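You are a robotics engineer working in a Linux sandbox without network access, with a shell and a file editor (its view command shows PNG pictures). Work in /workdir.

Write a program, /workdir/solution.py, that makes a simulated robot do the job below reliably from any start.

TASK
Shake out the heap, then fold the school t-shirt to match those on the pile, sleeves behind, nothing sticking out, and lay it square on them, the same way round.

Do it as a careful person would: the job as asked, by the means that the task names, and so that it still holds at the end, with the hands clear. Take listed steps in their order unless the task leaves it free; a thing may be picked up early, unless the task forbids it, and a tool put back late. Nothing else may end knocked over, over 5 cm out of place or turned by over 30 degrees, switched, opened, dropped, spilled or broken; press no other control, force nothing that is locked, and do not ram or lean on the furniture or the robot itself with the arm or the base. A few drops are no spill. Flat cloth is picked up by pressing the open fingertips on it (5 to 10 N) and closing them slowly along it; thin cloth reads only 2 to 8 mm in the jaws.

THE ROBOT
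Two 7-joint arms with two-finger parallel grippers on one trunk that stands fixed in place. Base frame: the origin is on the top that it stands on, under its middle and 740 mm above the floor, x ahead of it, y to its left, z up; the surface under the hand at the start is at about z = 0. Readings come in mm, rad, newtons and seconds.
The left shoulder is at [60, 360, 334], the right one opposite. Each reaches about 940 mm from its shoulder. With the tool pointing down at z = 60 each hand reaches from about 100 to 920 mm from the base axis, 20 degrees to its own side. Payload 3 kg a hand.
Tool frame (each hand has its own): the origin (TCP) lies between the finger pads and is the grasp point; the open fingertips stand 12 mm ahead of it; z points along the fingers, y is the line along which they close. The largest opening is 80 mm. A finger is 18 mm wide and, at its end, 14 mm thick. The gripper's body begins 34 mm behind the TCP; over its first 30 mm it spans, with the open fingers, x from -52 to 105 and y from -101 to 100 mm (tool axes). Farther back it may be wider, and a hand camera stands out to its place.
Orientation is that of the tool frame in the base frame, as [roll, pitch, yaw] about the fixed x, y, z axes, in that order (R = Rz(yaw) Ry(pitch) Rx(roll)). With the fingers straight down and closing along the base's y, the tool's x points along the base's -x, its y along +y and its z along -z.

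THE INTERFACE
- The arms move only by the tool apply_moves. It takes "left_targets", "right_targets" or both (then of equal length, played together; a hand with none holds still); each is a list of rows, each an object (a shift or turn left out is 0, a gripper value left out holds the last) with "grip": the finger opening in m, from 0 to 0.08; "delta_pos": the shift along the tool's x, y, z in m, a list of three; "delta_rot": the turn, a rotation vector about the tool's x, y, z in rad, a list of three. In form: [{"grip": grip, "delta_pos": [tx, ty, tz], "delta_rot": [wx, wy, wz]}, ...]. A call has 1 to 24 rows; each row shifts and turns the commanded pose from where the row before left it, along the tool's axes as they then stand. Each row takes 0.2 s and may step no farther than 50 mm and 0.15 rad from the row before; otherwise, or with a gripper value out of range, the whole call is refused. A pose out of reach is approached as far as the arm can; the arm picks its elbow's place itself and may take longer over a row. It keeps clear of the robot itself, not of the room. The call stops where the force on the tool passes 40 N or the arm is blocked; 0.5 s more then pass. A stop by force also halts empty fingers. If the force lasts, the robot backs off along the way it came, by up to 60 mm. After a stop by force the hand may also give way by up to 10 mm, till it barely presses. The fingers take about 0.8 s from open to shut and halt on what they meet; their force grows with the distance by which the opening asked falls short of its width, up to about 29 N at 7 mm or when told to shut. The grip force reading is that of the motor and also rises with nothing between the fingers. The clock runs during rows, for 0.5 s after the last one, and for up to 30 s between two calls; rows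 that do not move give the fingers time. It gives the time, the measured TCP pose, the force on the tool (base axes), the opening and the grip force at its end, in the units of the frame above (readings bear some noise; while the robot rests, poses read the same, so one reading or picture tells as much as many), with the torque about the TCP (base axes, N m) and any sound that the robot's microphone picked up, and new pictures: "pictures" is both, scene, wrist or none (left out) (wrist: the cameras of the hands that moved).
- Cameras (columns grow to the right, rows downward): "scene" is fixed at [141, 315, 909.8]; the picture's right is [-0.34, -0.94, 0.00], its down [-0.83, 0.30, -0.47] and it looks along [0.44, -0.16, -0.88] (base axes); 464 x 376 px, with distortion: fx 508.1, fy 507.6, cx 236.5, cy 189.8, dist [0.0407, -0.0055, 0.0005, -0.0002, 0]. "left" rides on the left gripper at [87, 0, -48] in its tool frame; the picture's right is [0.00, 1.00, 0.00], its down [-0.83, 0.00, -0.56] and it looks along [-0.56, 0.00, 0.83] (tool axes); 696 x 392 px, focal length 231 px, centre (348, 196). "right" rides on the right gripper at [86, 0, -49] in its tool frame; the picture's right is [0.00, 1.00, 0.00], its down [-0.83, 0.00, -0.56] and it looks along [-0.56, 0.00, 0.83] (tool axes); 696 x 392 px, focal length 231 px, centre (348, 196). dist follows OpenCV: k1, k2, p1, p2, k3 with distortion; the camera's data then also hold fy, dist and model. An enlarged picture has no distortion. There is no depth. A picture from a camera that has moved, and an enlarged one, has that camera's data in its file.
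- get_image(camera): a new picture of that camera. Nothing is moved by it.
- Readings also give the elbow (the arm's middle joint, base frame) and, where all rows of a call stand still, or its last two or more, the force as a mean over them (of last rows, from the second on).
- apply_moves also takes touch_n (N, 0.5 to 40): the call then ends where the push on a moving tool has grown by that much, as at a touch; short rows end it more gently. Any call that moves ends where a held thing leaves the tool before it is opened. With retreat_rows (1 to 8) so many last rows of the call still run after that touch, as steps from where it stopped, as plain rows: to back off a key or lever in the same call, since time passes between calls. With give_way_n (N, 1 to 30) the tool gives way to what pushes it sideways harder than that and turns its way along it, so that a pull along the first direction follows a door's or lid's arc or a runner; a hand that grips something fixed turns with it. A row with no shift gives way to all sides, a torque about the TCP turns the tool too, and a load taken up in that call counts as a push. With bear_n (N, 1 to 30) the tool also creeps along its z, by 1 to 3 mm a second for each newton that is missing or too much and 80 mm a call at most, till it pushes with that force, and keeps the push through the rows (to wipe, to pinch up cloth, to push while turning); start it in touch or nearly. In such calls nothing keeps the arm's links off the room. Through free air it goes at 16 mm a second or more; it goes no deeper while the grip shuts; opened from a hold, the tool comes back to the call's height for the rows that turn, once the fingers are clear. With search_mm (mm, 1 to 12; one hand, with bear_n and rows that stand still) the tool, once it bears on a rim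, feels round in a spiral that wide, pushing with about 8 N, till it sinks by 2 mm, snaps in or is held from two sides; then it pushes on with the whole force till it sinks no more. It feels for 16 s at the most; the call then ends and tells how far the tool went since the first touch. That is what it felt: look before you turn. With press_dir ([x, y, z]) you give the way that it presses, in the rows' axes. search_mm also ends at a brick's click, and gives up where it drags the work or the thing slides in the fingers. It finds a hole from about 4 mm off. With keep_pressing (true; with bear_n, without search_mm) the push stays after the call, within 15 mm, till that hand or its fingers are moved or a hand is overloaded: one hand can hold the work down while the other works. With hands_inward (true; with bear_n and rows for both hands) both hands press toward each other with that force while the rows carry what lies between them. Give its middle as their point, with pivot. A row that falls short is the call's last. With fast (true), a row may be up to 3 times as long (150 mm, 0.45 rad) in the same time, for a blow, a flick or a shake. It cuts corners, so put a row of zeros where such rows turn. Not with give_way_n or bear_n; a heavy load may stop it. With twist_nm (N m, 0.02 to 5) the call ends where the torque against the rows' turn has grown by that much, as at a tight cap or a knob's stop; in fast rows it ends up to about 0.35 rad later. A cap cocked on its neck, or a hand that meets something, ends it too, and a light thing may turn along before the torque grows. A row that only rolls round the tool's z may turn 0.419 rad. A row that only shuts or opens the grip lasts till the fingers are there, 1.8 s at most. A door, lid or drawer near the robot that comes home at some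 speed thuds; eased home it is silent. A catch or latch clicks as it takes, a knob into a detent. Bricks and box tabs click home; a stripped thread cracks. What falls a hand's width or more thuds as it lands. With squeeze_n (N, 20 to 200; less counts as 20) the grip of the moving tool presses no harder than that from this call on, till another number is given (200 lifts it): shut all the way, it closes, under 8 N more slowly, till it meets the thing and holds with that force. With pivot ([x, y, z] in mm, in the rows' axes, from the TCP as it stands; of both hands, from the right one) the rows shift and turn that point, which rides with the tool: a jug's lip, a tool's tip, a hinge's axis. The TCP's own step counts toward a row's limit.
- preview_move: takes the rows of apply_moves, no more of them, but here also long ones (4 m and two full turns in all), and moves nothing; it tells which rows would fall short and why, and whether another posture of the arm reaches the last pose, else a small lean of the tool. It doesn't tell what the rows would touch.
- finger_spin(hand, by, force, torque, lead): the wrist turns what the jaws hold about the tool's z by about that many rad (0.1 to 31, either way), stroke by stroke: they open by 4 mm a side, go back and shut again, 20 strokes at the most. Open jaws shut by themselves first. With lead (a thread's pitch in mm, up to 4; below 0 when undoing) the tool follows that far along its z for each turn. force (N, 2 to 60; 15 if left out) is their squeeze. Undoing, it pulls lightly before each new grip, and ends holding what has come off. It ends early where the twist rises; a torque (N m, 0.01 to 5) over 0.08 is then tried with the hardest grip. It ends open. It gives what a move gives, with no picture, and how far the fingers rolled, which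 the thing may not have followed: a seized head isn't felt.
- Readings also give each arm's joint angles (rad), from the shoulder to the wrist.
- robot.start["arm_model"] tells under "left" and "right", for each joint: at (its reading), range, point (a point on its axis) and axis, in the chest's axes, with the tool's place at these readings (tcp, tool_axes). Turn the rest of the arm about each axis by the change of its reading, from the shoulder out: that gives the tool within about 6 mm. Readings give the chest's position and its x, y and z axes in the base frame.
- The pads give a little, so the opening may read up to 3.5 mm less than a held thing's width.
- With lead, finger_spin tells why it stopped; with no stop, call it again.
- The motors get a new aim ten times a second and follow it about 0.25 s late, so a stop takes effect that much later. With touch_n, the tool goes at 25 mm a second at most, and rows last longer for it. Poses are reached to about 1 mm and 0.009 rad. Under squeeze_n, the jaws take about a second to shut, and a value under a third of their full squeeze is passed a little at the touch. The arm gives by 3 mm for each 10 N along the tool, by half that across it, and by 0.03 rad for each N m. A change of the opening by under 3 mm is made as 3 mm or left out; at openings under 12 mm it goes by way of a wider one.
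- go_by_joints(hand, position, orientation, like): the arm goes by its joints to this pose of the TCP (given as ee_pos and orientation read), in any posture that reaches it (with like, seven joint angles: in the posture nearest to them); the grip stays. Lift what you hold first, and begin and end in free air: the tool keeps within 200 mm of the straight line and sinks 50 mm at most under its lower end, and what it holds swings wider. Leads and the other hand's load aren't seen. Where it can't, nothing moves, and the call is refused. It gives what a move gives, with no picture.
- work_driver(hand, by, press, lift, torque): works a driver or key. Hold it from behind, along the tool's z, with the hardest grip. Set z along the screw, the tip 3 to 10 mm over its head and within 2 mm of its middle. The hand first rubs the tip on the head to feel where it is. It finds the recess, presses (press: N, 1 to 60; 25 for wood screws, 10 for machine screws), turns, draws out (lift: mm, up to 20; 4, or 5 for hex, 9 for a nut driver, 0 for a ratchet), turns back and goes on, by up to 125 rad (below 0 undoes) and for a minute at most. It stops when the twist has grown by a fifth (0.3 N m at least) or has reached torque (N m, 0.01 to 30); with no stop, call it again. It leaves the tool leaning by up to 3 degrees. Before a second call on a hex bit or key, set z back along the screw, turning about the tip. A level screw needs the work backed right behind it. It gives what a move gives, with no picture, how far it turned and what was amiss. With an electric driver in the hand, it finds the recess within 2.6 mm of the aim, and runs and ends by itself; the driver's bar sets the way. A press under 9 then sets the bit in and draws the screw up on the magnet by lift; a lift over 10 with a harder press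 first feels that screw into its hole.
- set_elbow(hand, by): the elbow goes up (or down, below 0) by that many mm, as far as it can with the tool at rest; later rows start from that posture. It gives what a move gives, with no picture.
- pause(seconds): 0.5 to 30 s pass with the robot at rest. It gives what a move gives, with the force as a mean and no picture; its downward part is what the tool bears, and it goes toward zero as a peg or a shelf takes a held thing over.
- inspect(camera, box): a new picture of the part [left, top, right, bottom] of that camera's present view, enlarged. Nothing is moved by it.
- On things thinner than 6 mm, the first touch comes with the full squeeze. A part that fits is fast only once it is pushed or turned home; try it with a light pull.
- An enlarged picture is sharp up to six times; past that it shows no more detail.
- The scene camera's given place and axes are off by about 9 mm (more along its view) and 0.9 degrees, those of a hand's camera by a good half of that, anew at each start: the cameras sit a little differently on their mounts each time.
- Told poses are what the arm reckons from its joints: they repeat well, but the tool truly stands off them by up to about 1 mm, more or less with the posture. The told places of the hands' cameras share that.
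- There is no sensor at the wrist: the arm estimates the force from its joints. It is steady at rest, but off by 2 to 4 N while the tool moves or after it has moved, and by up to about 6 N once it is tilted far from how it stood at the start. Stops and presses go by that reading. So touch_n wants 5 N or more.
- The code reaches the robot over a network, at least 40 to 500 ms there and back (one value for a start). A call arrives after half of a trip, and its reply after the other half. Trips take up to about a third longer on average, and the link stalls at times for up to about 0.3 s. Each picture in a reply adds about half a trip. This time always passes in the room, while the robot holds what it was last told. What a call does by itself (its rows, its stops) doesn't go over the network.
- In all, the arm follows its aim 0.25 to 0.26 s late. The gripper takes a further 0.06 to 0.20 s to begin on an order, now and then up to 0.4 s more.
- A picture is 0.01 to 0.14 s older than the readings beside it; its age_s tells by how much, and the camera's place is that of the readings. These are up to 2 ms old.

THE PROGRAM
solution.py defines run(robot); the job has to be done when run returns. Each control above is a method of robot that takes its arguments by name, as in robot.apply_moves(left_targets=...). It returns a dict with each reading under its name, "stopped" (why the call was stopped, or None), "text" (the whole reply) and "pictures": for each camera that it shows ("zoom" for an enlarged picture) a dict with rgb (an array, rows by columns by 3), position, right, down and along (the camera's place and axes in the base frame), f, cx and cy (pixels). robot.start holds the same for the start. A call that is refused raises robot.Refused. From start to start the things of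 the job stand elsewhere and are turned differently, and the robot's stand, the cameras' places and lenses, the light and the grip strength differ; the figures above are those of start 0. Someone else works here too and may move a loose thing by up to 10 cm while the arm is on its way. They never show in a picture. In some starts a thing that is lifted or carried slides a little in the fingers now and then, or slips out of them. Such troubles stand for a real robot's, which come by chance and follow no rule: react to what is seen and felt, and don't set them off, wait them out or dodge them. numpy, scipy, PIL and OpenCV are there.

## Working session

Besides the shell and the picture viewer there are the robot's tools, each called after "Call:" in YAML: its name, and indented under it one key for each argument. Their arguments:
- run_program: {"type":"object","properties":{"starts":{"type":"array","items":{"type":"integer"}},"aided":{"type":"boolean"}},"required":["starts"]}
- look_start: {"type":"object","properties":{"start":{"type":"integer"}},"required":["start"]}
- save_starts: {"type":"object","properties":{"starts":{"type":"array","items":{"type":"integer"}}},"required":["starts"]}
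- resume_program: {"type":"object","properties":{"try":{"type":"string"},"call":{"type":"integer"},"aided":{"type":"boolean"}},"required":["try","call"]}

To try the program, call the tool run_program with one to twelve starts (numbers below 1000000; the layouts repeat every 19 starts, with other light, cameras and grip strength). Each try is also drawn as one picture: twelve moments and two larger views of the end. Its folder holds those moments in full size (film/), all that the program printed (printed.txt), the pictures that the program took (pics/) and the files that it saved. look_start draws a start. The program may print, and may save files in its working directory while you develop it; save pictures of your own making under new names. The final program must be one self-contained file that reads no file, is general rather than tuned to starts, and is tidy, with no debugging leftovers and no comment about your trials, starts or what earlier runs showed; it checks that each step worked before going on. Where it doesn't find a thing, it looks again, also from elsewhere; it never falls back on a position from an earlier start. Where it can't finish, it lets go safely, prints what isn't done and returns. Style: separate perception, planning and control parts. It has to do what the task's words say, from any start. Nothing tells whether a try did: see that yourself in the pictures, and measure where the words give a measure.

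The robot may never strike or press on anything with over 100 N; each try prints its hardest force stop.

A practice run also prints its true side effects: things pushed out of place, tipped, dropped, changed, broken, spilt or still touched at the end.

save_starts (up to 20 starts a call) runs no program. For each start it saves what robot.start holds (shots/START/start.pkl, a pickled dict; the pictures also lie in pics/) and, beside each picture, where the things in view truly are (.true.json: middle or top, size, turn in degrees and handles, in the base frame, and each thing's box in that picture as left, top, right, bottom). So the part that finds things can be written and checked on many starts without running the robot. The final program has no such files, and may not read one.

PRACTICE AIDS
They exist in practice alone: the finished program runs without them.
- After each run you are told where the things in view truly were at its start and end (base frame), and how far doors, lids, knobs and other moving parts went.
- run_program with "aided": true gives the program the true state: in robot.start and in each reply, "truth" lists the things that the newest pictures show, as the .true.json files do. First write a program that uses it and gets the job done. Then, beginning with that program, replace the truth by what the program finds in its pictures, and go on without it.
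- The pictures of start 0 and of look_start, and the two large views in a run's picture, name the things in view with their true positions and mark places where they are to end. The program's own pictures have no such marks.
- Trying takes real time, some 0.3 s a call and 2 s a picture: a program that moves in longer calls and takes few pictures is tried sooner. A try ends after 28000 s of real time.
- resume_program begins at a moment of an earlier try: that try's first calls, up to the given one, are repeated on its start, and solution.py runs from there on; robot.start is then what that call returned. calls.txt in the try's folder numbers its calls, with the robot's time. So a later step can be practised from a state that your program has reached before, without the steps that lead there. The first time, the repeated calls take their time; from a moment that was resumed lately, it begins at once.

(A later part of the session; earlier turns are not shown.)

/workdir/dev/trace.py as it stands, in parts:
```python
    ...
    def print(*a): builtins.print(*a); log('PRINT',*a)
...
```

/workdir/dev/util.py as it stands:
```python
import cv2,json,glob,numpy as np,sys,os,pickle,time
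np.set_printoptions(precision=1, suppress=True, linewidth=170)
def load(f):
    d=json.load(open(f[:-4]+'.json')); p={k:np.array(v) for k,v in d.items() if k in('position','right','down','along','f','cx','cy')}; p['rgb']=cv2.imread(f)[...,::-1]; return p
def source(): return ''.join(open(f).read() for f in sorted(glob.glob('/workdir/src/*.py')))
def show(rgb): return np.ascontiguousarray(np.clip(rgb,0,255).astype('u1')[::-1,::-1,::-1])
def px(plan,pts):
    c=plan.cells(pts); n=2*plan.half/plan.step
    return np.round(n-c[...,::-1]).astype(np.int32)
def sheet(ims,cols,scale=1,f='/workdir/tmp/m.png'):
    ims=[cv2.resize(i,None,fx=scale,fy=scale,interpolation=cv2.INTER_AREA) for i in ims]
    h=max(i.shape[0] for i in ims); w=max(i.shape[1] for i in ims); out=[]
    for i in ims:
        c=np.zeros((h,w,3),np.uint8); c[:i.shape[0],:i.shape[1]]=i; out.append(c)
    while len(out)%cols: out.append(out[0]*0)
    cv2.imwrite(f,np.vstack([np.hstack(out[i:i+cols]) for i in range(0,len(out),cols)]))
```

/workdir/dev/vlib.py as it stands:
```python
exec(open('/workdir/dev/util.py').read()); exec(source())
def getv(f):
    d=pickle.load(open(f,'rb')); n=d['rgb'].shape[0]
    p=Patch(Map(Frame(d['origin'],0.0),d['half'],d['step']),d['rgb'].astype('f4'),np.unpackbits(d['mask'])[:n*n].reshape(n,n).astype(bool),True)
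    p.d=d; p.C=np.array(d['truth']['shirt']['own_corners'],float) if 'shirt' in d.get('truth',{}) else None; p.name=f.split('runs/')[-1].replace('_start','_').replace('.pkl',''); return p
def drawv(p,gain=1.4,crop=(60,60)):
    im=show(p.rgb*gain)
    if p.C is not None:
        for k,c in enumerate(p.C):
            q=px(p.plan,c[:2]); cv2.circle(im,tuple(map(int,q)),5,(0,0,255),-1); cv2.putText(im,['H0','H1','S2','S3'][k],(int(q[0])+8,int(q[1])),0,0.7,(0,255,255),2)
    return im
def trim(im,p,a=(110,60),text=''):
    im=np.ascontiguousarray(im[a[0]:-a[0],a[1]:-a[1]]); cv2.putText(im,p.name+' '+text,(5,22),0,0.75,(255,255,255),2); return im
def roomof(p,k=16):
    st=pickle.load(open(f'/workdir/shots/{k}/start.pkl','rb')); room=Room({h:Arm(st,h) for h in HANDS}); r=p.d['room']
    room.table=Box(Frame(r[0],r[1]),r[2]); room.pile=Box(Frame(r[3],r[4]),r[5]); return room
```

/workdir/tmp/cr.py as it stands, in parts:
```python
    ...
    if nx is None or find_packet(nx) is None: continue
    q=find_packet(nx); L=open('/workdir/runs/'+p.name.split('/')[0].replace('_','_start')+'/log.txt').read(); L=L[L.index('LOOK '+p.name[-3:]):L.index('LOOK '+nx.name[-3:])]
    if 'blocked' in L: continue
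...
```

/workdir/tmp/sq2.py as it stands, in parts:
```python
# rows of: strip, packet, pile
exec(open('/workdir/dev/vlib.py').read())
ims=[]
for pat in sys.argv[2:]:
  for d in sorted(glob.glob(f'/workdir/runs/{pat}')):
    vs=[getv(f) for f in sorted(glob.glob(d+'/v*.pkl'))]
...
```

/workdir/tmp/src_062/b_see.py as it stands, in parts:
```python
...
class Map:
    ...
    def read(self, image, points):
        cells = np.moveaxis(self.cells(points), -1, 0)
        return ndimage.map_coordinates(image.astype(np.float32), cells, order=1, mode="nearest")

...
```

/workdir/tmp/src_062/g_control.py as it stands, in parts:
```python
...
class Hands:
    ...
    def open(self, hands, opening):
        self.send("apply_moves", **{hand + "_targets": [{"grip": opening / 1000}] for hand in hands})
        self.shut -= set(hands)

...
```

```bash
cd /workdir; cat src/c_read.py
```

```text
def farthest_pair(patch):
    ring = patch.ring[::2]
    spans = norm(ring[:, None] - ring)
    return ring[list(np.unravel_index(spans.argmax(), spans.shape))]


def find_sleeves(patch):
    """The sleeve tips of a shirt that lies in a triangle, or None.

    Of the triangle's sides, only the one along the shoulders bulges outward.
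    """
    ring = patch.ring
    tips = find_tips(patch)
    if len(tips) < 3 or not 55000 < patch.area < 108000:
        return None
    corners = max(itertools.combinations(tips, 3), key=lambda three: cv2.contourArea(ring[list(three)].astype(np.float32)))
    sides = []
    for first, last in zip(corners, np.roll(corners, -1)):
        stretch = np.roll(ring, -first, 0)[:(last - first) % len(ring)]
        bulge = -Frame(ring[first], heading(ring[last] - ring[first])).local(stretch)[:, 1].mean()
        sides.append((bulge, norm(ring[last] - ring[first]), ring[[first, last]]))
    bulge, length, ends = max(sides, key=lambda side: side[0])
    return ends if bulge > 25 and length > 370 and min(side[1] for side in sides) > 215 else None


HALF_NECK = np.array([(12, 0), (11, 20), (6, 35), (2, 45), (1, 54), (7, 62), (12, 70), (17, 80), (26, 100), (35, 120), (44, 140)], float)
NECKLINE = np.r_[HALF_NECK[:0:-1] * [1, -1], HALF_NECK]


def find_neck(patch):
    """A frame between the tips of the collar that points down the body, if collar and shoulders lie out; else None."""
    def misfit(values):
        sloped = NECKLINE + 0.1 * np.tanh(values[3]) * np.maximum(np.abs(NECKLINE[:, 1:]) - 54, 0) * [1, 0]
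        return np.r_[patch.depth(Frame(values[:2], values[2]).world(sloped)), values[3]]

    if patch.area < 75000:
        return None
    before, after = (np.roll(patch.ring, int(way * 58 / RING_STEP), 0)[::4] for way in (1, -1))
    guesses = np.c_[(before + after) / 2, heading(after - before) + np.pi / 2, np.zeros(len(before))]
    guesses = sorted(guesses, key=lambda guess: np.abs(misfit(guess)[2:-3]).mean())[:8]
    fit = min((optimize.least_squares(misfit, guess, loss="soft_l1", f_scale=2, x_scale=[1, 1, 0.01, 0.1], max_nfev=20)
               for guess in guesses), key=lambda fit: fit.cost)
    fine = np.abs(fit.fun[4:-5]).mean() < 3.7 and fit.fun[2:-3].min() > -8.5 and np.abs(fit.fun).max() < 26
    return Frame(fit.x[:2], wrap(fit.x[2])) if fine else None


def chest_face(patch, neck):
    """+1 if the print shows on the chest below this neck, else -1."""
    marks = neck.local(np.concatenate(patch.marks()))
    return 1 if (np.abs(marks - [140, 0]).max(-1) < 85).sum() * patch.plan.step ** 2 > 80 else -1


FLAT_WIDTH, FULL_LENGTH = 314.0, 428.0
HALF_SHIRT = np.array([(0, 0), (0, 157), (-255, 157), (-262, 205), (-310, 230), (-385, 160), (-428, 62), (-418, 0)], float)
FLAT_SHIRT = np.concatenate([np.linspace(a, b, 50) * [1, side] for side in (1, -1) for a, b in zip(HALF_SHIRT, HALF_SHIRT[1:])])


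@dataclass
class Shirt:
    """A shirt seen from its hem: the frame lies in the middle of the hem and points away from the collar.

    Without a patch it is a shirt as it would lie flat there, to plan ahead with.
    """
    patch: Patch
    hem: Frame
    width: float

    def __post_init__(self):
        self.outline = self.hem.local(self.patch.ring) if self.patch else FLAT_SHIRT
        self.length = -self.outline[:, 0].min()

    def reach(self, side, back):
        """How far the cloth reaches to one side (+1 is left), at these distances from the hem."""
        near = np.abs(self.outline[:, 0] + np.asarray(back, float)[..., None]) < 4
        return np.where(near, side * self.outline[:, 1], 0).max(-1)

    def corner(self, side):
        """The point of the outline that is nearest to a corner of the hem."""
        return self.outline[norm(self.outline - [0, side * self.width / 2]).argmin()]

    def sleeve(self, side):
        """The outer tip of a sleeve."""
        upper = self.outline[self.outline[:, 0] < -0.62 * self.length]
        return upper[(upper @ [-0.45, side]).argmax()] if len(upper) else self.corner(side)

    def edge(self, side):
        """How far the cloth reaches to one side, from near the hem to near the shoulder."""
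        return self.reach(side, np.linspace(35, self.length - 70, 10))

    def end(self, across):
        """Where the cloth ends toward the collar, so far to the left of the axis."""
        return self.outline[np.abs(self.outline[:, 1] - across) < 4, 0].min(initial=0.0)

    def lopsidedness(self):
        """How far the outline lies from its mirror image, on average."""
        return np.abs(self.patch.depth(self.hem.world(self.outline * [1, -1]))).mean()

    def neck(self):
        """How far to the left of the frame's axis the collar lies, midway between its tips."""
        tip = self.outline[self.outline[:, 0].argmin()]
        others = self.outline[np.abs(np.abs(self.outline[:, 1] - tip[1]) - 116) < 20]
        return (tip[1] + others[others[:, 0].argmin(), 1]) / 2 if len(others) else 0.0

    def face(self):
        """+1 if the front is up, -1 if it is down, 0 if the view doesn't tell."""
        disc, letters = (len(points) * self.patch.plan.step ** 2 for points in self.patch.marks())
        if letters > 250:
            return 1
        return -1 if disc > 400 or self.length > FLAT_LENGTH else 0

    def shows_shoulders(self):
        return self.length > FLAT_LENGTH and all(self.end(self.neck() + 130 * side) < 70 - self.length for side in SIDES)

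    def shows_sides(self, leniency=0.0):
        """Whether neither side seam nor sleeve is tucked under."""
        return self.width > 298 - leniency and all(side * self.sleeve(side)[1] > 168 - leniency for side in SIDES)

    def is_flat(self, leniency):
        """Whether it lies straight and at its full size, with both corners of the hem out."""
        short = [416 - self.length, abs(self.neck()) - 16] + [norm(self.corner(side) - [0, side * self.width / 2]) - 25 for side in SIDES]
        return self.shows_shoulders() and self.shows_sides(leniency) and max(short) < leniency


FLAT_LENGTH = 375.0


def fit_hem(patch, frame, width):
    """Fit the hem and the side seams next to it, from a first guess; gives the misfit and the shirt."""
    shape = np.array([(0, y) for y in np.linspace(-0.38, 0.38, 9)]
                     + [(-back, y) for back in np.linspace(40, 190, 6) for y in (-0.5, 0.5)])

    def misfit(values):
        return patch.depth(Frame(values[:2], values[2]).world(shape * [1, values[3]]))

    fit = optimize.least_squares(misfit, [*frame.origin, frame.angle, width], loss="soft_l1", f_scale=3,
                                 x_scale=[1, 1, 0.005, 1], max_nfev=30)
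    return np.abs(fit.fun).mean(), Shirt(patch, Frame(fit.x[:2], wrap(fit.x[2])), fit.x[3])


def find_shirt(patch):
    """The shirt, if its hem lies out at full width, else None. In doubt the hem is the edge far from the robot."""
    fits = []
    for right, left in itertools.permutations(patch.ring[find_tips(patch)], 2):
        frame = Frame((right + left) / 2, heading(left - right) - np.pi / 2)
        if 250 < norm(left - right) < 360 and frame.local(patch.centre)[0] < -110:
            fits.append(fit_hem(patch, frame, norm(left - right)))
    fits = [(misfit, shirt) for misfit, shirt in fits if misfit < 5 and 275 < shirt.width < 345]
    fits = [(misfit + abs(shirt.width - FLAT_WIDTH) / 10 + shirt.lopsidedness() / 3 - np.cos(shirt.hem.angle) / 2, shirt) for misfit, shirt in fits]
    return min(fits, key=lambda fit: fit[0])[1] if fits else None


def realign(patch, shirt, open_sides):
    """The shirt after a fold that may have shifted it.

    While a side is open, the axis runs from the hem's middle to the collar's; then between the two folded edges.
    """
    hem = shirt.hem
    for _ in range(2):
        view = Shirt(patch, hem, shirt.width)
        backs = np.linspace(35, 220 if open_sides else view.length - 60, 12)
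        axis = np.mean([side * (view.reach(side, backs) - shirt.width / 2) for side in open_sides or SIDES], 0)
        slope, middle = stats.siegelslopes(axis, -backs)
        end = view.outline[(view.outline[:, 0] > -60) & (np.abs(view.outline[:, 1] - middle) < 60), 0]
        hem = Frame(hem.world([np.median(end) if len(end) else 0.0, middle]), hem.angle + np.arctan(slope))
    view = Shirt(patch, hem, shirt.width)
    return Shirt(patch, Frame(hem.origin, hem.angle - view.neck() / view.length), shirt.width) if open_sides else view


COLLAR_TO_DISC = 116.0      # from the tips of the collar to the middle of the print's disc


@dataclass
class Packet:
    """A folded shirt that lies front up."""
    patch: Patch
    box: Box        # its body, heading toward the collar

    def __post_init__(self):
        disc, letters = map(self.box.frame.local, self.patch.marks())
        self.disc = disc.mean(0)
        self.letters = letters[(np.abs(letters - self.disc + [46, 0]) < [20, 52]).all(-1)]

    def upper_length(self):
        """From the fold to the tips of the collar."""
        return self.box.size[0] / 2 + self.disc[0] + COLLAR_TO_DISC

    def excess(self):
        """How far anything sticks out of the sides or of the fold."""
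        ring, half = self.box.frame.local(self.patch.ring), self.box.size / 2
        edges = [(way, ring[(ring @ way > 0.5 * half @ np.abs(way)) & (np.abs(ring @ way[::-1]) < 0.85 * half @ np.abs(way[::-1]))])
                 for way in np.array([(0, 1), (0, -1), (-1, 0)])]
        return max((ring @ way).max() - np.median(edge @ way) for way, edge in edges)

    def creases(self):
        """The area of the shadows around the print."""
        colour, plan = log_colour(self.patch.rgb, 1.5), self.patch.plan
        printed = ndimage.binary_dilation(colour[..., 0] > np.median(colour[..., 0][self.patch.mask]) + 0.6, iterations=6)
        chest = (np.abs(self.box.frame.local(plan.points()) - self.disc + [12, 0]) < 68).all(-1) & (self.patch.depths > 10)
        shade = colour[..., 2][chest & ~printed]
        return np.clip((np.median(shade) - shade - 0.15) / 0.25, 0, 1).sum() * plan.step ** 2

    def print_angle(self):
        """The heading in which the lettering stands."""
        if len(self.letters) < 50:
            return self.box.frame.angle
        return self.box.frame.angle + wrap(heading(np.linalg.eigh(np.cov(self.letters.T))[1][:, 0]), 0, np.pi)

    def faults(self, size):
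        """What keeps it from matching folded shirts of this size."""
        length, width = self.box.size - size
        return failed({"too long or too short": -24 < min(length, self.upper_length() - size[0]) and length < 14,
                       "too wide or too narrow": abs(width) < 18, "something sticks out": self.excess() < 13,
                       "collar off the middle": abs(self.disc[1]) < 14, "creased": self.creases() < 900,
                       "not square": self.patch.area > 0.9 * self.box.size.prod()})

    def faults_on(self, pile):
        """What keeps it from lying square on the pile, whose outline merges with its own."""
        disc = pile.frame.local(self.box.frame.world(self.disc))
        return failed({"over the pile's edge": pile.distance(self.patch.ring).max() < 25, "something sticks out": self.excess() < 13.5,
                       "off the pile's middle": abs(disc[0] + COLLAR_TO_DISC - pile.size[0] / 2 - 3) < 22 and abs(disc[1]) < 17,
                       "turned": abs(wrap(self.print_angle() - pile.frame.angle)) < 0.15, "creased": self.creases() < 550})


def failed(checks):
    return [fault for fault, fine in checks.items() if not fine]


def find_packet(patch):
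    box = printed_box(patch)
    if box is None or box.size.max() > 300:
        return None
    frame = box.frame
    for _ in range(2):
        ring = frame.local(patch.ring)
        beside = [ring[(np.abs(ring[:, 0]) < 0.36 * box.size[0]) & (side * ring[:, 1] > 0)] for side in (1, -1)]
        slope = np.mean([np.polyfit(*edge.T, 1)[0] for edge in beside])
        frame = Frame(frame.origin, frame.angle + np.arctan(slope))
    ring = frame.local(patch.ring)
    high, low = ([sign * np.percentile(sign * ring[(np.abs(ring[:, 1 - k]) < 0.38 * box.size[1 - k]) & (sign * ring[:, k] > 0), k], 75)
                  for k in (0, 1)] for sign in (1, -1))
    return Packet(patch, Box.between(frame, low, high))
```

View /workdir/runs/062_start139/film.png

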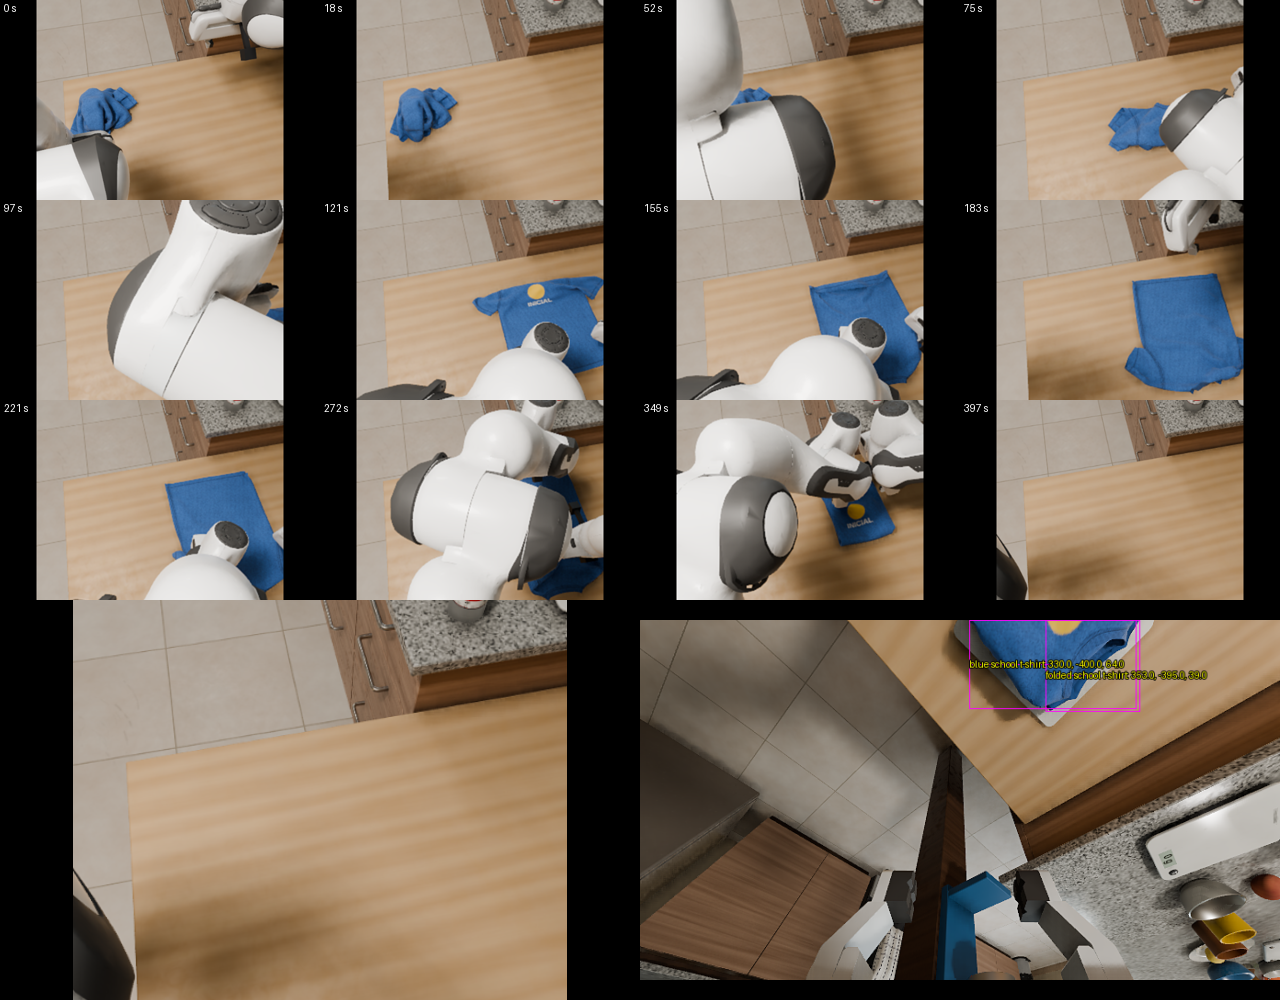

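```bash
cd /workdir; cat src/e_plan.py | sed -n 1,125p; cat > tmp/tr.py <<'EOF'
import pickle,glob,sys,numpy as np
np.set_printoptions(precision=0,suppress=True,linewidth=200)
for d in sorted(glob.glob('/workdir/runs/'+sys.argv[1])):
  for f in sorted(glob.glob(d+'/v*.pkl')):
    v=pickle.load(open(f,'rb'))
    if v['kind']!='look' and v['steps'][-1:]==['stack']:
        t=v['truth']; p=t['folded school t-shirt top']; a=np.radians(p['yaw']+90); R=np.array([[np.cos(a),np.sin(a)],[-np.sin(a),np.cos(a)]])
        L=lambda q:(np.array(q,float)[...,:2]-p['centre'][:2])@R.T
        r=v['room']
        print(d[-3:],f[-7:-4],'mine',L(r[3]),round(np.degrees(r[4]-a),1),'corners',*L(t['shirt']['corners']),'N',L(t['shirt']['neck']),'C',L(t['shirt']['centre']),t['shirt']['top_z'])
EOF
python tmp/tr.py '062_*'; grep -H plan_half_fold runs/062_*/log.txt | sed 's/runs\/062_start//;s/\/log.txt//' | awk -F: '{a[$1]=$0} END{for(k in a) print a[k]}' | sort | cut -c1-220
```

```text
# An action gives each working hand its key poses: over the cloth, down on it, shut on it,
# the way that it carries the cloth, and last its two poses after letting go.

HANG_ONE = 570.0                        # height at which the shirt hangs free from one point
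DROP_ENDS, DROP_SLEEVES, DROP_HEM, DROP_SHOULDERS = 385.0, 325.0, 425.0, 385.0     # how far it hangs down from two points
SWEET_SPOT = np.array([400.0, 0.0])     # where both hands work most easily
SIDES = (1, -1)                         # left and right


@dataclass
class Grip:
    """Where the fingers are to meet, and the heading in which the outer one scoops."""
    point: np.ndarray
    inward: float
    leeway: float = 0.8
    opening: float = 40.0
    height: float = TOUCH

    def starts(self):
        """The ways to take it, as (cost, first three key poses)."""
        offsets = np.linspace(-self.leeway, self.leeway, 2 * int(np.ceil(self.leeway / 0.27)) + 1)
        for offset, flip in itertools.product(offsets, (0, np.pi)):
            closing = self.inward + offset
            yaw, open_at = closing - np.pi / 2 + flip, self.point - unit(closing) * self.opening / 2
            yield 14 * abs(offset), [pose(open_at, self.height + HOVER, yaw), pose(open_at, self.height, yaw), pose(self.point, self.height, yaw)]


def part(action, first, last=None):
    return {hand: keys[first:last] for hand, keys in action.items()}


def opening_for(keys):
    return 2 * norm(keys[2, :2] - keys[1, :2])


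def edge_grip(point, direction, depth=26.0, **more):
    return Grip(point + depth * unit(direction), direction, **more)


def side_grip(frame, point, side, **more):
    """A grip straight in from the left or right edge of cloth that lies along a frame."""
    return edge_grip(frame.world(point), frame.angle - side * np.pi / 2, **more)


def risen(key):
    return shifted(key, up=HOVER)


def best_plan(plans):
    return max(filter(None, plans), key=lambda plan: plan[0], default=None)


def first_plan(plans):
    return next(filter(None, plans), None)


def places(room, footprint, angles, pinches=(), count=60):
    """Frames in which a footprint lies free and given (hand, point)s are in easy reach, best first."""
    ticks = np.arange(-300, 301, 15)
    shifts = np.stack(np.meshgrid(ticks, ticks), -1).reshape(-1, 2)
    found = []
    for cost, angle in angles:
        turned = Frame(np.zeros(2), angle)
        origins = SWEET_SPOT + shifts - turned.world(np.mean(footprint, 0))
        spare = room.free(origins[:, None] + turned.world(footprint)).min(-1)
        for hand, point in pinches:
            points = origins + turned.world(point)
            spare = np.min([spare, room.arms[hand].radius(points) - 275, room.free(points) - 45,
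                            -room.table.distance(points) - 75], 0)
        merit = np.minimum(spare, 25) - cost - 0.03 * norm(shifts)
        found += [(merit[k], Frame(origins[k], angle)) for k in np.argsort(-merit)[:150]]
    frames = []
    for _, frame in sorted(found, key=lambda pair: -pair[0]):
        if all(norm(frame.origin - f.origin) + 200 * abs(frame.angle - f.angle) > 22 for f in frames):
            frames.append(frame)
            yield frame
            if len(frames) == count:
                return


def around(angle, most=0.6):
    return [(25 * abs(offset), angle + offset) for offset in np.arange(-most, most + 0.01, 0.15)]


def plan_trail(room, grip, toward):
    """Lift the shirt by one point, so that it hangs out, and trail it down toward the left (+1) or right."""
    footprint = [(x, y) for x in (0, -130, -260, -390, -500) for y in (-85, 85)]
    plans = []
    for hand in HANDS:
        if not 275 < room.arms[hand].radius(grip.point) < 780:
            continue
        first, last = HANDS[::toward]
        pinches = [(first, (0, 0)), (last, (-470, 80)), (last, (-470, -80))]
        for frame in places(room, footprint, around(toward * np.pi / 2), pinches, count=8):
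            start, end = frame.world([-HANG_ONE + 20, 0]), frame.origin
            options = []
            for cost, keys in grip.starts():
                lifted = pose(grip.point, 480, keys[0][3]) if grip.height > PILE_TOP else pose((2 * grip.point + SWEET_SPOT) / 3, 300, keys[0][3])
                for yaw in wrap(frame.angle + np.arange(4) * np.pi / 2, keys[0][3]):
                    way = [lifted, pose((start + SWEET_SPOT) / 2, HANG_ONE, yaw), pose(start, HANG_ONE - 20, yaw), pose(end, 28, yaw)]
                    options.append((cost + 2 * abs(yaw - keys[0][3]), keys + way + [risen(way[-1])]))
            plans.append(room.choose({hand: options}))
            if plans[-1]:
                break
    return best_plan(plans)


def stroked(key, toward, by, up=12.0):
    """Key poses in which the opened fingers stroke on over a turned-up edge, to lay it down, and rise."""
    swept = shifted(key, by * unit(heading(toward)), up)
    return [swept, risen(swept)]


def lay_keys(frame, across, yaw, drop, inset=0.0):
    """One hand's way from where the shirt hangs free to where it is laid; the lower end is dragged a little."""
    keys = [pose(frame.world([x, across]), z, yaw) for x, z in ((-drop - 20, drop + 35), (-drop + 60, drop - 45), (-130, 145))]
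    down, closing = pose(frame.world([0, across - np.sign(across) * inset]), 24, yaw), unit(yaw + np.pi / 2)
    return keys + [down] + stroked(down, closing * np.sign(closing @ (down[:2] - frame.world([-150, 0]))), 20)


def plan_hang(room, grips, frame, width, drop, inset=0.0):
    """Lift the shirt by two points, the first ending on the frame's left, and lay it in that frame."""
    span, middle = grips[0].point - grips[1].point, (grips[0].point + grips[1].point) / 2
138 v09 mine [-2. -1.] 0.3 corners [  89. -101.] [96. 81.] [-104.   95.] [-109.  -90.] N [ 96. -13.] C [-9. -2.] 88.0
139 v12 mine [-2. -3.] 0.1 corners [-124.  -81.] [  53. -103.] [77. 90.] [-111.  106.] N [78. -7.] C [-24.   0.] 86.0
140 v09 mine [-2.  1.] -0.4 corners [-119.  -90.] [ 86. -81.] [76. 99.] [-116.   88.] N [88. -6.] C [-17.  -4.] 85.0
141 v11 mine [-4. -3.] -0.1 corners [-118.  -76.] [ 61. -96.] [86. 96.] [-110.  100.] N [72. 25.] C [-21.  10.] 85.0
142 v11 mine [-1.  1.] -0.1 corners [ 77. -88.] [88. 91.] [-107.   99.] [-121.  -84.] N [97. -8.] C [-16.  -1.] 90.0
143 v11 mine [-4.  3.] -0.2 corners [-108.  -96.] [ 94. -93.] [ 80. 100.] [-119.   81.] N [ 87. -12.] C [-20.  -0.] 85.0
145 v08 mine [-0. -1.] -0.4 corners [ 95. -79.] [56. 99.] [-120.   83.] [-117. -106.] N [ 81. -13.] C [-23.  -5.] 91.0
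146 v09 mine [0. 2.] 0.7 corners [ 94. -84.] [83. 98.] [-107.   83.] [-100.  -94.] N [95.  3.] C [-10.  -4.] 87.0
147 v09 mine [-1.  3.] 0.1 corners [ 82. -92.] [83. 85.] [-102.   93.] [-107.  -78.] N [97. -6.] C [-13.   3.] 97.0
149 v11 mine [-1.  0.] -0.6 corners [ 91. -84.] [ 81. 101.] [-111.   99.] [-114.  -93.] N [90. 10.] C [-15.   3.] 86.0
150 v14 mine [-1. -1.] 0.7 corners [ 55. -96.] [107.  71.] [-91.  98.] [-110.  -83.] N [79.  1.] C [-6. -1.] 94.0
138:   plan_half_fold 0.1s (34, {'left': [[249.0, 103.0], [540.0, 115.0]], 'right': [[247.0, -54.0], [547.0, -57.0]]}, 'drag', np.int64(84), 'fold', -196)
139:   plan_half_fold 0.1s (35, {'left': [[252.0, 108.0], [545.0, 125.0]], 'right': [[253.0, -52.0], [555.0, -50.0]]}, 'drag', np.int64(72), 'fold', -193)
140:   plan_half_fold 0.2s (25, {'left': [[204.0, 107.0], [480.0, 124.0]], 'right': [[204.0, -39.0], [491.0, -37.0]]}, 'drag', np.int64(96), 'fold', -198)
141:   plan_half_fold 0.1s (29, {'left': [[212.0, 62.0], [501.0, 60.0]], 'right': [[216.0, -79.0], [492.0, -87.0]]}, 'drag', np.int64(108), 'fold', -200)
142:   plan_half_fold 0.1s (28, {'left': [[239.0, 96.0], [552.0, 101.0]], 'right': [[230.0, -56.0], [562.0, -58.0]]}, 'drag', np.int64(60), 'fold', -193)
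143:   plan_half_fold 0.1s (26, {'left': [[247.0, 117.0], [546.0, 122.0]], 'right': [[241.0, -17.0], [553.0, -19.0]]}, 'drag', np.int64(84), 'fold', -198)
145:   plan_half_fold 0.1s (18, {'left': [[228.0, 73.0], [501.0, 83.0]], 'right': [[215.0, -63.0], [518.0, -67.0]]}, 'drag', np.int64(108), 'fold', -197)
146:   plan_half_fold 0.2s (29, {'left': [[207.0, 110.0], [485.0, 123.0]], 'right': [[198.0, -37.0], [499.0, -39.0]]}, 'drag', np.int64(84), 'fold', -192)
147:   plan_half_fold 0.1s (37, {'left': [[195.0, 75.0], [537.0, 108.0]], 'right': [[200.0, -68.0], [557.0, -41.0]]}, 'drag', np.int64(24), 'fold', -191)
148:   plan_half_fold 0.1s (42, {'left': [[204.0, 85.0], [496.0, 59.0]], 'right': [[172.0, -73.0], [489.0, -117.0]]}, 'drag', np.int64(72), 'fold', -189)
149:   plan_half_fold 0.1s (33, {'left': [[238.0, 81.0], [549.0, 85.0]], 'right': [[233.0, -74.0], [555.0, -77.0]]}, 'drag', np.int64(60), 'fold', -197)
150:   plan_half_fold 0.2s (26, {'left': [[220.0, 70.0], [501.0, 71.0]], 'right': [[216.0, -72.0], [502.0, -78.0]]}, 'drag', np.int64(108), 'fold', -196)
```

```bash
cd /workdir; cat > tmp/all.py <<'EOF'
# all table views of runs, one row per run
exec(open('/workdir/dev/vlib.py').read())
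sc=float(sys.argv[1]); N=int(sys.argv[2]); ims=[]
for pat in sys.argv[3:]:
  pat,_,fr=pat.partition(':')
  for d in sorted(glob.glob(f'/workdir/runs/{pat}')):
    vs=[getv(f) for f in sorted(glob.glob(d+'/v*.pkl'))][int(fr or 2):]
    row=[]
    for p in vs:
        if p.d['kind']!='look' and p.d['steps'][-1:]!=['stack']: continue
        im=show(p.rgb*1.25); n=im.shape[0]//2
        im=np.ascontiguousarray(im[n-290:n+290,n-290:n+290]); cv2.putText(im,p.name[4:]+' '+''.join(p.d['steps'][-1:]),(4,40),0,1.5,(0,0,0),3); row.append(im)
    row+=[np.zeros_like(row[0])]*(-len(row)%N); ims+=row
sheet(ims,N,sc)
EOF
python tmp/all.py 0.28 12 '062_start139' 062_start141 062_start142 062_start143 062_start148 062_start149 062_start150
```

```text
(no output)
```

View /workdir/tmp/m.png

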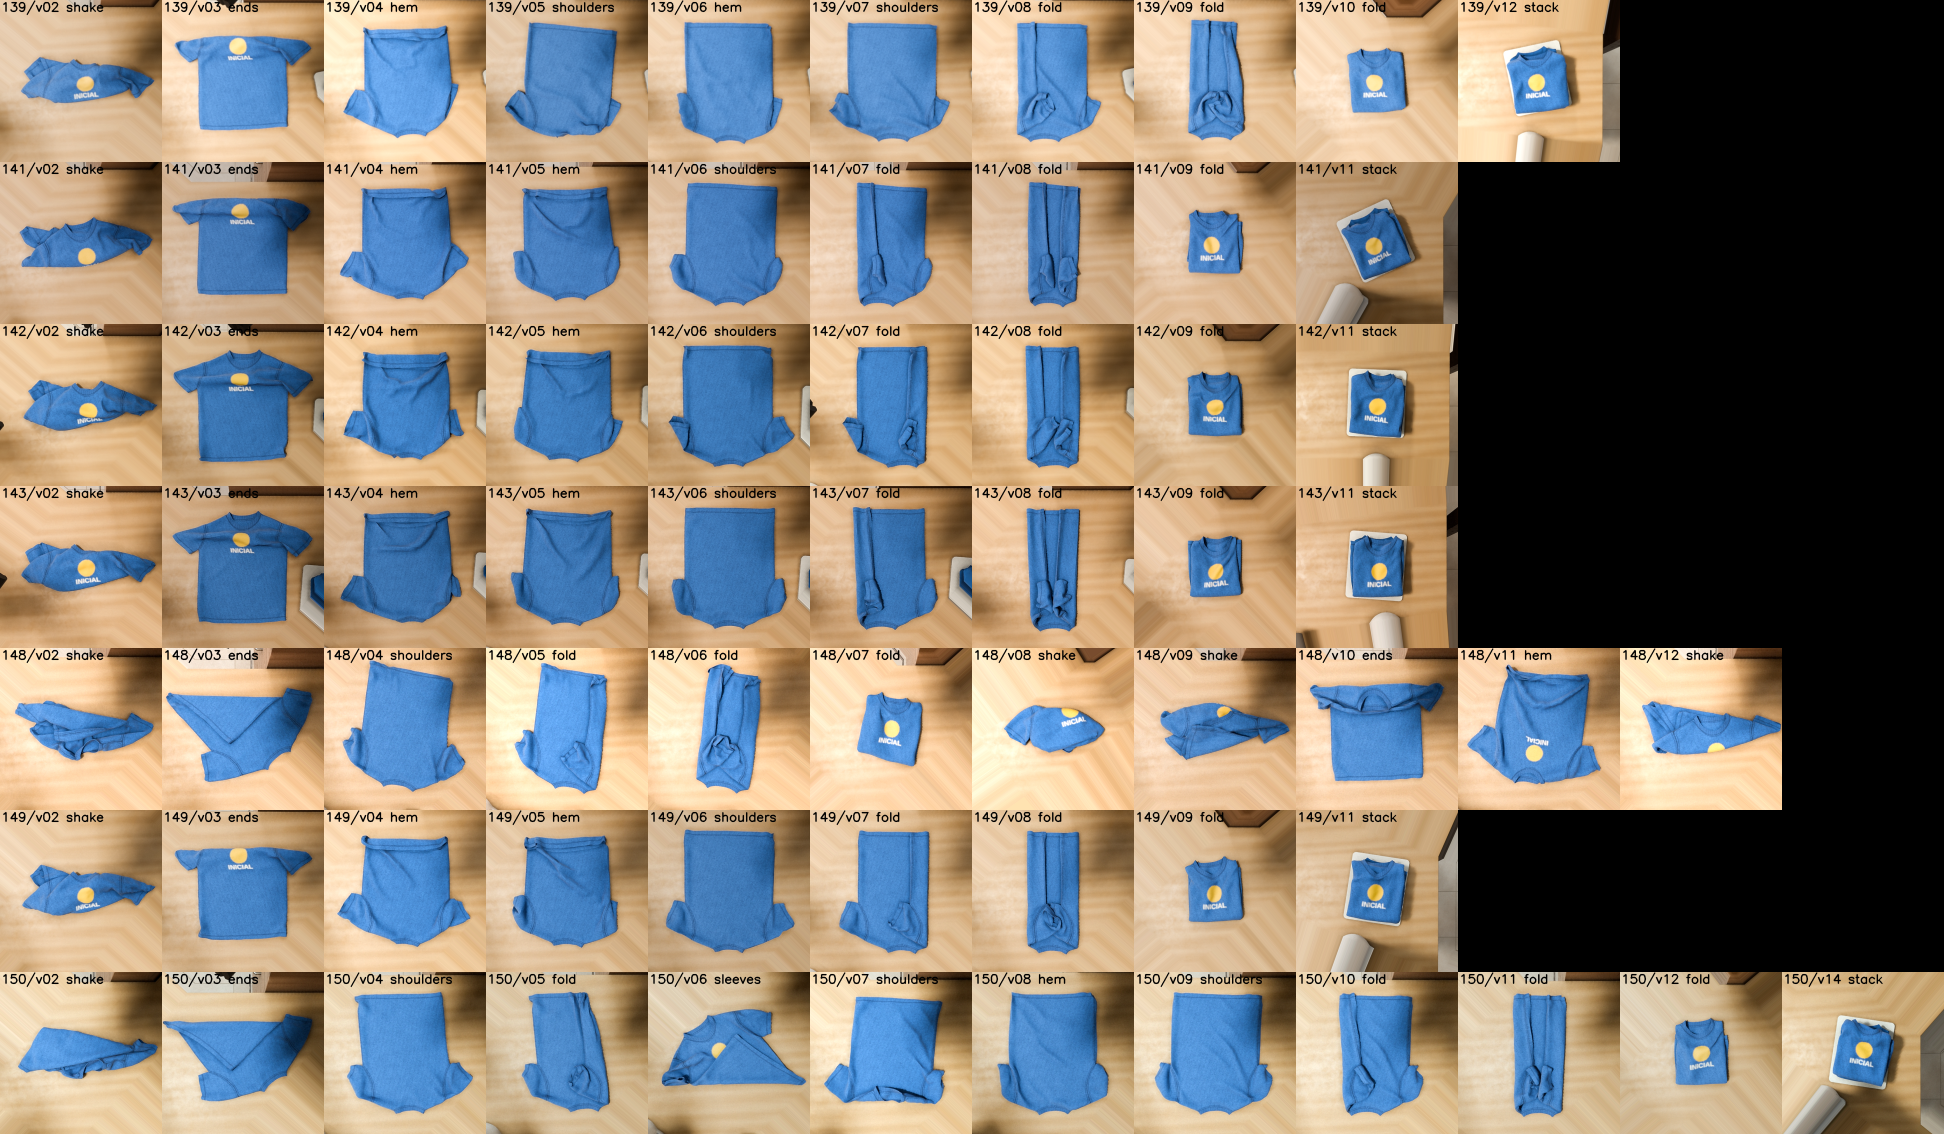

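```bash
cd /workdir; cat src/d_arm.py; ls shots | tr '\n' ' '; ls -d runs/*start1 runs/*start11 runs/*start20 runs/*start30 runs/*start39 runs/*start49 2>/dev/null
```

```text
# ------------------------------------------------------------------ planning
# A hand's pose is [x, y, z, yaw, lean, sway]. At yaw 0 the fingers close along y and the camera is on
# the near side; a lean above 0 tips the fingers toward the arm's own foot, a sway above 0 to its left.

TIP = 12.0          # how far the fingertips stand ahead of the tool point
TOUCH = 15.0        # height of the tool point with the fingertips on flat cloth
HOVER = 75.0        # how far above its grip a hand waits
CRUISE = 170.0      # height from which an empty hand passes over the cloth and the pile
CLEAR = 370.0       # and over whatever stands beside the table
# Room is left for furniture at the table's rim and for things on it: how far they reach over the rim, and how high.
SURROUNDS = ((25.0, 170.0), (-45.0, 340.0))
TRUNK_RADIUS, FOOT_RADIUS = 40.0, 95.0
HAND_BALLS = np.array([[0, 0, -12, 25], [0, 0, -78, 48], [0, 62, -72, 42], [0, -62, -72, 42],
                       [72, 0, -66, 38], [0, 0, -140, 50]], float)
# Along a forearm, which bows out to its left: the share of the way to the elbow, the bow and the radius.
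FOREARM_BALLS = np.array([[0, 0, 62], [0, 62, 66], [0.25, 62, 66], [0.25, 10, 52], [0.5, 35, 72], [0.75, 0, 70], [1, 0, 85]])
HAND_CORNERS = np.array([[x, y, -36] for x in (-32, 32) for y in (-101, -50, 50, 101)]
                        + [[105, 25, -34], [105, -25, -34], [-52, 0, -34]], float)
FINGERTIPS = np.array([[x, y, TIP] for x in (-9, 9) for y in (-33, 33)])
BOARD_RIM = 28.0    # the board under the pile shows by this much


def pose(point, z, yaw, lean=0.0):
    return np.array([point[0], point[1], z, yaw, lean, 0.0], float)


def shifted(key, shift=(0.0, 0.0), up=0.0, turn=0.0):
    return key + np.r_[shift, up, turn, 0, 0]


def at_height(key, z):
    return shifted(key, up=z - key[2])


def fill_in(keys, parts=3):
    """A list of poses with more poses between its neighbours."""
    keys = np.asarray(keys)
    steps = np.arange(parts)[:, None] / parts
    between = keys[..., :-1, None, :] * (1 - steps) + keys[..., 1:, None, :] * steps
    return np.concatenate([between.reshape(*keys.shape[:-2], -1, 6), keys[..., -1:, :]], -2)


class Arm:
    """An arm held in the upright plane through its tool point."""

    def __init__(self, start, hand):
        model = start["arm_model"][hand]
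        axes, chest = np.array(start["chest axes"]), np.array(start["chest position"])
        point, axis = np.array(model["point"]) @ axes + chest, np.array(model["axis"]) @ axes
        upper, fore = point[3] - point[1], point[4] - point[3]
        to_tool = np.array(model["tcp"]) @ axes + chest - point[4]
        self.shoulder = point[0]
        self.upper, self.fore = norm(upper), norm(fore)
        self.cranks = np.arccos([abs(upper @ axis[2]) / self.upper, abs(fore @ axis[4]) / self.fore])
        self.length = abs(to_tool @ axis[6])
        self.offset = np.sqrt(to_tool @ to_tool - self.length ** 2)
        self.sense = np.sign(axis[0, 2])
        self.low, self.high = np.array(model["range"]).T

    def azimuth(self, points):
        return heading(np.asarray(points)[..., :2] - self.shoulder[:2])

    def radius(self, points):
        return norm(np.asarray(points)[..., :2] - self.shoulder[:2])

    def at(self, azimuth, radius, z, lean=0.0):
        return pose(self.shoulder[:2] + radius * unit(azimuth), z, azimuth, lean)

    def tipped(self, key, toward):
        """The pose with the fingers tipped toward a level vector, by its length in rad, about their tips."""
        ahead, left = Frame(np.zeros(2), self.azimuth(key)).local(toward)
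        return key + np.r_[-TIP * toward, 0, 0, -ahead, left]

    def wrist(self, poses, extra=0.0):
        """The wrist's azimuth, and how far it stands out from the shoulder and above it, with an extra lean."""
        lean, sway = poses[..., 4] + extra, poses[..., 5]
        length = self.length * np.cos(sway)
        ahead, left = self.radius(poses) + length * np.sin(lean), -self.length * np.sin(sway)
        return (self.azimuth(poses) + np.arctan2(left, ahead), np.hypot(ahead, left) - self.offset * np.cos(lean),
                poses[..., 2] - self.shoulder[2] + length * np.cos(lean) + self.offset * np.sin(lean))

    def eased(self, poses):
        """The poses, leaned just as much more as the arm needs to reach them with ease."""
        poses = np.array(poses, float)
        extra = np.arange(70) // 2 * 0.03 * (-1) ** np.arange(70)
        _, out, up = self.wrist(poses[..., None, :], extra)
        span = np.hypot(out, up)
        easy = (span > np.interp(poses[..., 2:3], [25, 100], [216, 232])) & (span < 695) & (out > 150)
        poses[..., 4] += extra[easy.argmax(-1)]
        return poses

    def rotation(self, poses):
        azimuth, flat = self.azimuth(poses).reshape(-1, 1), poses.reshape(-1, 6)
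        turns = Rotation.from_euler("ZYX", np.c_[azimuth, flat[:, 4:]]) * Rotation.from_euler("z", flat[:, 3:4] - azimuth)
        return (turns.as_matrix() * [-1, 1, -1]).reshape(*poses.shape[:-1], 3, 3)

    def pose_of(self, position, rotation):
        azimuth = self.azimuth(position)
        upright = Rotation.from_euler("z", -azimuth) * Rotation.from_matrix(rotation * [-1, 1, -1])
        lean, sway, yaw = upright.as_euler("YXZ")
        return np.r_[position, wrap(azimuth + yaw), lean, sway]

    def joints(self, poses):
        azimuth, out, up = self.wrist(poses)
        span, a, b = np.hypot(out, up), self.upper, self.fore
        at_shoulder = np.arccos(np.clip((a * a + span ** 2 - b * b) / (2 * a * span), -1, 1))
        at_elbow = np.arccos(np.clip((a * a + b * b - span ** 2) / (2 * a * b), -1, 1))
        lift = np.arctan2(out, up) - at_shoulder - self.cranks[0]
        bend = self.cranks.sum() + np.pi - at_elbow
        roll = wrap(self.sense * (azimuth - poses[..., 3]), (self.low[6] + self.high[6]) / 2)
        zero = np.zeros_like(lift)
        return np.stack([self.sense * azimuth, lift, zero, bend, zero, np.pi - lift - bend + poses[..., 4], roll], -1)

    def reach_slack(self, poses):
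        """How far the poses are from the limits of the arm, roughly in mm."""
        joints = self.joints(poses)
        span = np.hypot(*self.wrist(poses)[1:])
        turning = np.minimum(joints - self.low, self.high - joints)[..., [0, 1, 5, 6]].min(-1)
        return np.minimum(np.minimum(3 * (span - 210), 3 * (705 - span)), 150 * (turning - 0.08))

    def on_hand(self, poses, points):
        return poses[..., None, :3] + np.einsum("...ij,kj->...ki", self.rotation(poses), points)

    def balls(self, poses):
        """Balls that cover the hand (first) and the arm: centres and radii."""
        azimuth, *reach = self.wrist(poses)
        radial = unit(azimuth)

        def in_plane(out, up):
            return self.shoulder + np.concatenate([out[..., None] * radial, up[..., None]], -1)

        slope = self.joints(poses)[..., 1] + self.cranks[0]
        elbow = in_plane(self.upper * np.sin(slope), self.upper * np.cos(slope))
        wrist = in_plane(*reach)
        flange = poses[..., :3] - self.length * self.rotation(poses)[..., 2]
        aside = np.cross([0, 0, 1], in_plane(np.ones_like(slope), 0 * slope) - self.shoulder)
        forearm = [wrist + share * (elbow - wrist) + bow * aside for share, bow, _ in FOREARM_BALLS]
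        links = [flange, *forearm, (2 * elbow + self.shoulder) / 3, (elbow + 2 * self.shoulder) / 3]
        centres = np.concatenate([self.on_hand(poses, HAND_BALLS[:, :3]), np.stack(links, -2)], -2)
        return centres, np.r_[HAND_BALLS[:, 3], 48, FOREARM_BALLS[:, 2], 72, 72]


@dataclass
class Room:
    """What the arms and the cloth have to keep clear of."""
    arms: dict
    table: Box = None
    pile: Box = None

    def feet(self):
        return [arm.shoulder[:2] for arm in self.arms.values()]

    def free(self, points):
        """How far points of the table are from its rim and from all that stands on it."""
        gaps = [-self.table.distance(points) - 15, self.pile.distance(points) - BOARD_RIM, norm(points) - TRUNK_RADIUS]
        return np.min(gaps + [norm(points - foot) - FOOT_RADIUS for foot in self.feet()], 0)

    def slack(self, hand, poses):
        """How much room one arm has to spare in these poses, the other arm aside."""
        arm = self.arms[hand]
        centres, radii = arm.balls(poses)
        gaps = [arm.reach_slack(poses), (norm(centres[..., :2]) - radii).min(-1) - TRUNK_RADIUS]
        for other in self.arms.values():
            count = len(HAND_BALLS) if other is arm else len(radii)
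            away = centres[..., :count, :] - other.shoulder
            away[..., 2] = np.maximum(away[..., 2], 0)
            gaps.append((norm(away) - radii[:count]).min(-1) - FOOT_RADIUS)
        corners = arm.on_hand(poses, HAND_CORNERS)
        gaps.append(2 * (corners[..., 2].min(-1) - 20))
        if self.table is not None:
            inside = -self.table.distance(centres[..., :2])
            for over, height in SURROUNDS:
                away = np.stack([inside - over, centres[..., 2] - height])
                gaps.append((np.hypot(*np.maximum(away, 0)) + np.minimum(away.max(0), 0) - radii).min(-1))
        if self.pile is not None:
            gaps.append(np.maximum(self.pile.distance(corners[..., :2]) - 12, 2 * (corners[..., 2] - PILE_TOP - 4)).min(-1))
            tips = arm.on_hand(poses, FINGERTIPS)
            gaps.append(np.maximum(self.pile.distance(tips[..., :2]) - BOARD_RIM, tips[..., 2] + 20 - PILE_TOP).min(-1))
        return np.min(gaps, 0)

    def gap(self, left, right, give=0.0):
        """The room between the two arms in these poses.

        All but the hands may overlap by the give, as the robot then swings its elbows aside.
        """
        (a, radii), (b, _) = self.arms["left"].balls(left), self.arms["right"].balls(right)
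        links = np.arange(len(radii)) > len(HAND_BALLS)
        radii = radii + np.where(links, 10, 4)
        give = give * (links[:, None] | links)
        gaps = norm(a[..., :, None, :] - b[..., None, :, :]) - radii[:, None] - radii
        return np.maximum(gaps, (gaps + give) / (1 + give / 25)).min((-1, -2))

    def path_slack(self, hand, paths):
        """The least slack along each path, given by its key poses; also the paths filled in."""
        arm = self.arms[hand]
        dense = arm.eased(fill_in(paths))
        slack = self.slack(hand, dense).min(-1)
        jumps = np.abs(np.diff(arm.joints(dense)[..., [0, 6]], axis=-2)).max((-1, -2)) > np.pi
        uneven = (np.abs(arm.rotation(dense)[..., 2, 1]) > 0.05) | (np.abs(dense[..., 4]) > 0.3)
        tipped = (uneven & (dense[..., 2] < TOUCH + 4)).any(-1)
        return np.where(jumps | tipped, np.minimum(slack, -50), slack), dense

    def leaned_apart(self, paths, lean):
        """The two hands' paths with the wrists leaning away from each other by so much more."""
        toward = lean * unit(heading(np.subtract(paths["right"], paths["left"])))
        return {hand: [arm.tipped(key, side * way) for key, way in zip(paths[hand], toward)]
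                for (hand, arm), side in zip(self.arms.items(), (1, -1))}

    def parked(self, hand):
        arm = self.arms[hand]
        return arm.at(0.7 * np.sign(arm.shoulder[1]), 380, 420)

    def choose(self, options, enough=25.0, give=18.0, keep=7):
        """From each working hand's (cost, key poses) options, the best that can be done together.

        Gives (merit, {hand: key poses}), or None. A hand without options stays parked.
        """
        count = len(next(iter(options.values()))[0][1])
        short = {}
        for hand in HANDS:
            costs, paths = map(np.array, zip(*options.get(hand, [(0.0, [self.parked(hand)] * count)])))
            slack, dense = self.path_slack(hand, paths)
            costs = costs + 60 * np.abs(dense[..., 4] * (dense[..., 2] < 24)).max(-1)
            best = [k for k in np.argsort(costs - np.minimum(slack, enough))[:40] if slack[k] > 0][:keep]
            if not best:
                return None
            short[hand] = costs[best], slack[best], dense[best], paths[best]
        (cost_l, slack_l, dense_l, _), (cost_r, slack_r, dense_r, _) = short["left"], short["right"]
        slack = np.minimum(self.gap(dense_l[:, None], dense_r[None], give).min(-1), np.minimum.outer(slack_l, slack_r))
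        merit = np.where(slack > 0, np.minimum(slack, enough) - np.add.outer(cost_l, cost_r), -np.inf)
        if not np.isfinite(merit.max()):
            return None
        picks = dict(zip(HANDS, np.unravel_index(merit.argmax(), merit.shape)))
        return merit.max(), {hand: short[hand][3][picks[hand]] for hand in options}

    def swing(self, hand, start, goal, height, count=7):
        """Key poses of an empty hand: up to a height, round its own foot, and down to the goal."""
        arm = self.arms[hand]
        ends = np.array([start, goal])
        if norm(start[:2] - goal[:2]) > 20:
            ends[:, 2] = np.maximum(ends[:, 2], height)
        polar = np.c_[arm.azimuth(ends), arm.radius(ends), ends[:, 2], ends[:, 4], arm.joints(ends)[:, 6]]
        steps = np.linspace(polar[0], polar[1], count)
        keys = np.array([arm.at(*step[:4]) for step in steps])
        keys[:, 3] -= arm.sense * steps[:, 4]
        lowered = [np.linspace(key, at_height(key, end[2]), 3)[1:] for key, end in ((keys[0], start), (keys[-1], goal))]
        return np.concatenate([lowered[0][::-1], keys, lowered[1]])

    def routes(self, start, goal, spare):
        """Ways for both empty hands from start to goal, with their slack, the simplest first."""
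        park = {hand: self.parked(hand) for hand in HANDS}
        stops = [[]]
        for one, other in (HANDS, HANDS[::-1]):
            stops.append([{one: goal[one], other: start[other]}])
        for one, other in (HANDS, HANDS[::-1]):
            stops.append([{one: start[one], other: park[other]}, {one: goal[one], other: park[other]}])
        for first, last in itertools.product(HANDS, HANDS):
            stops.append([{**start, first: park[first]}, park, {**goal, last: park[last]}])
        for between, height in itertools.product(stops, (CRUISE, CLEAR)):
            stations = [start, *between, goal]
            paths = {hand: np.concatenate([self.swing(hand, a[hand], b[hand], height) for a, b in zip(stations, stations[1:])])
                     for hand in HANDS}
            eased = {hand: self.arms[hand].eased(paths[hand]) for hand in HANDS}
            slacks = np.array([self.gap(eased["left"], eased["right"])] + [self.slack(h, eased[h]) for h in HANDS])
            yield (slacks.min(1) - np.minimum(slacks[:, [0, -1]].min(1) - 4, [spare, 8, 8])).min(), paths

    def route(self, start, goal, wary):
        tried = []
        for slack, paths in self.routes(start, goal, 80 if wary else 25):
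            if slack > 0:
                return paths
            tried.append((slack, paths))
        slack, paths = max(tried, key=lambda pair: pair[0])
        if slack < -25:
            raise Trouble("no clear way for the arms")
        return paths
0 1 10 11 12 13 14 15 16 17 18 2 3 4 5 6 7 8 9 runs/002_start1
runs/004_start1
runs/004_start11
runs/007_start1
runs/007_start11
runs/033_start1
runs/034_start11
```

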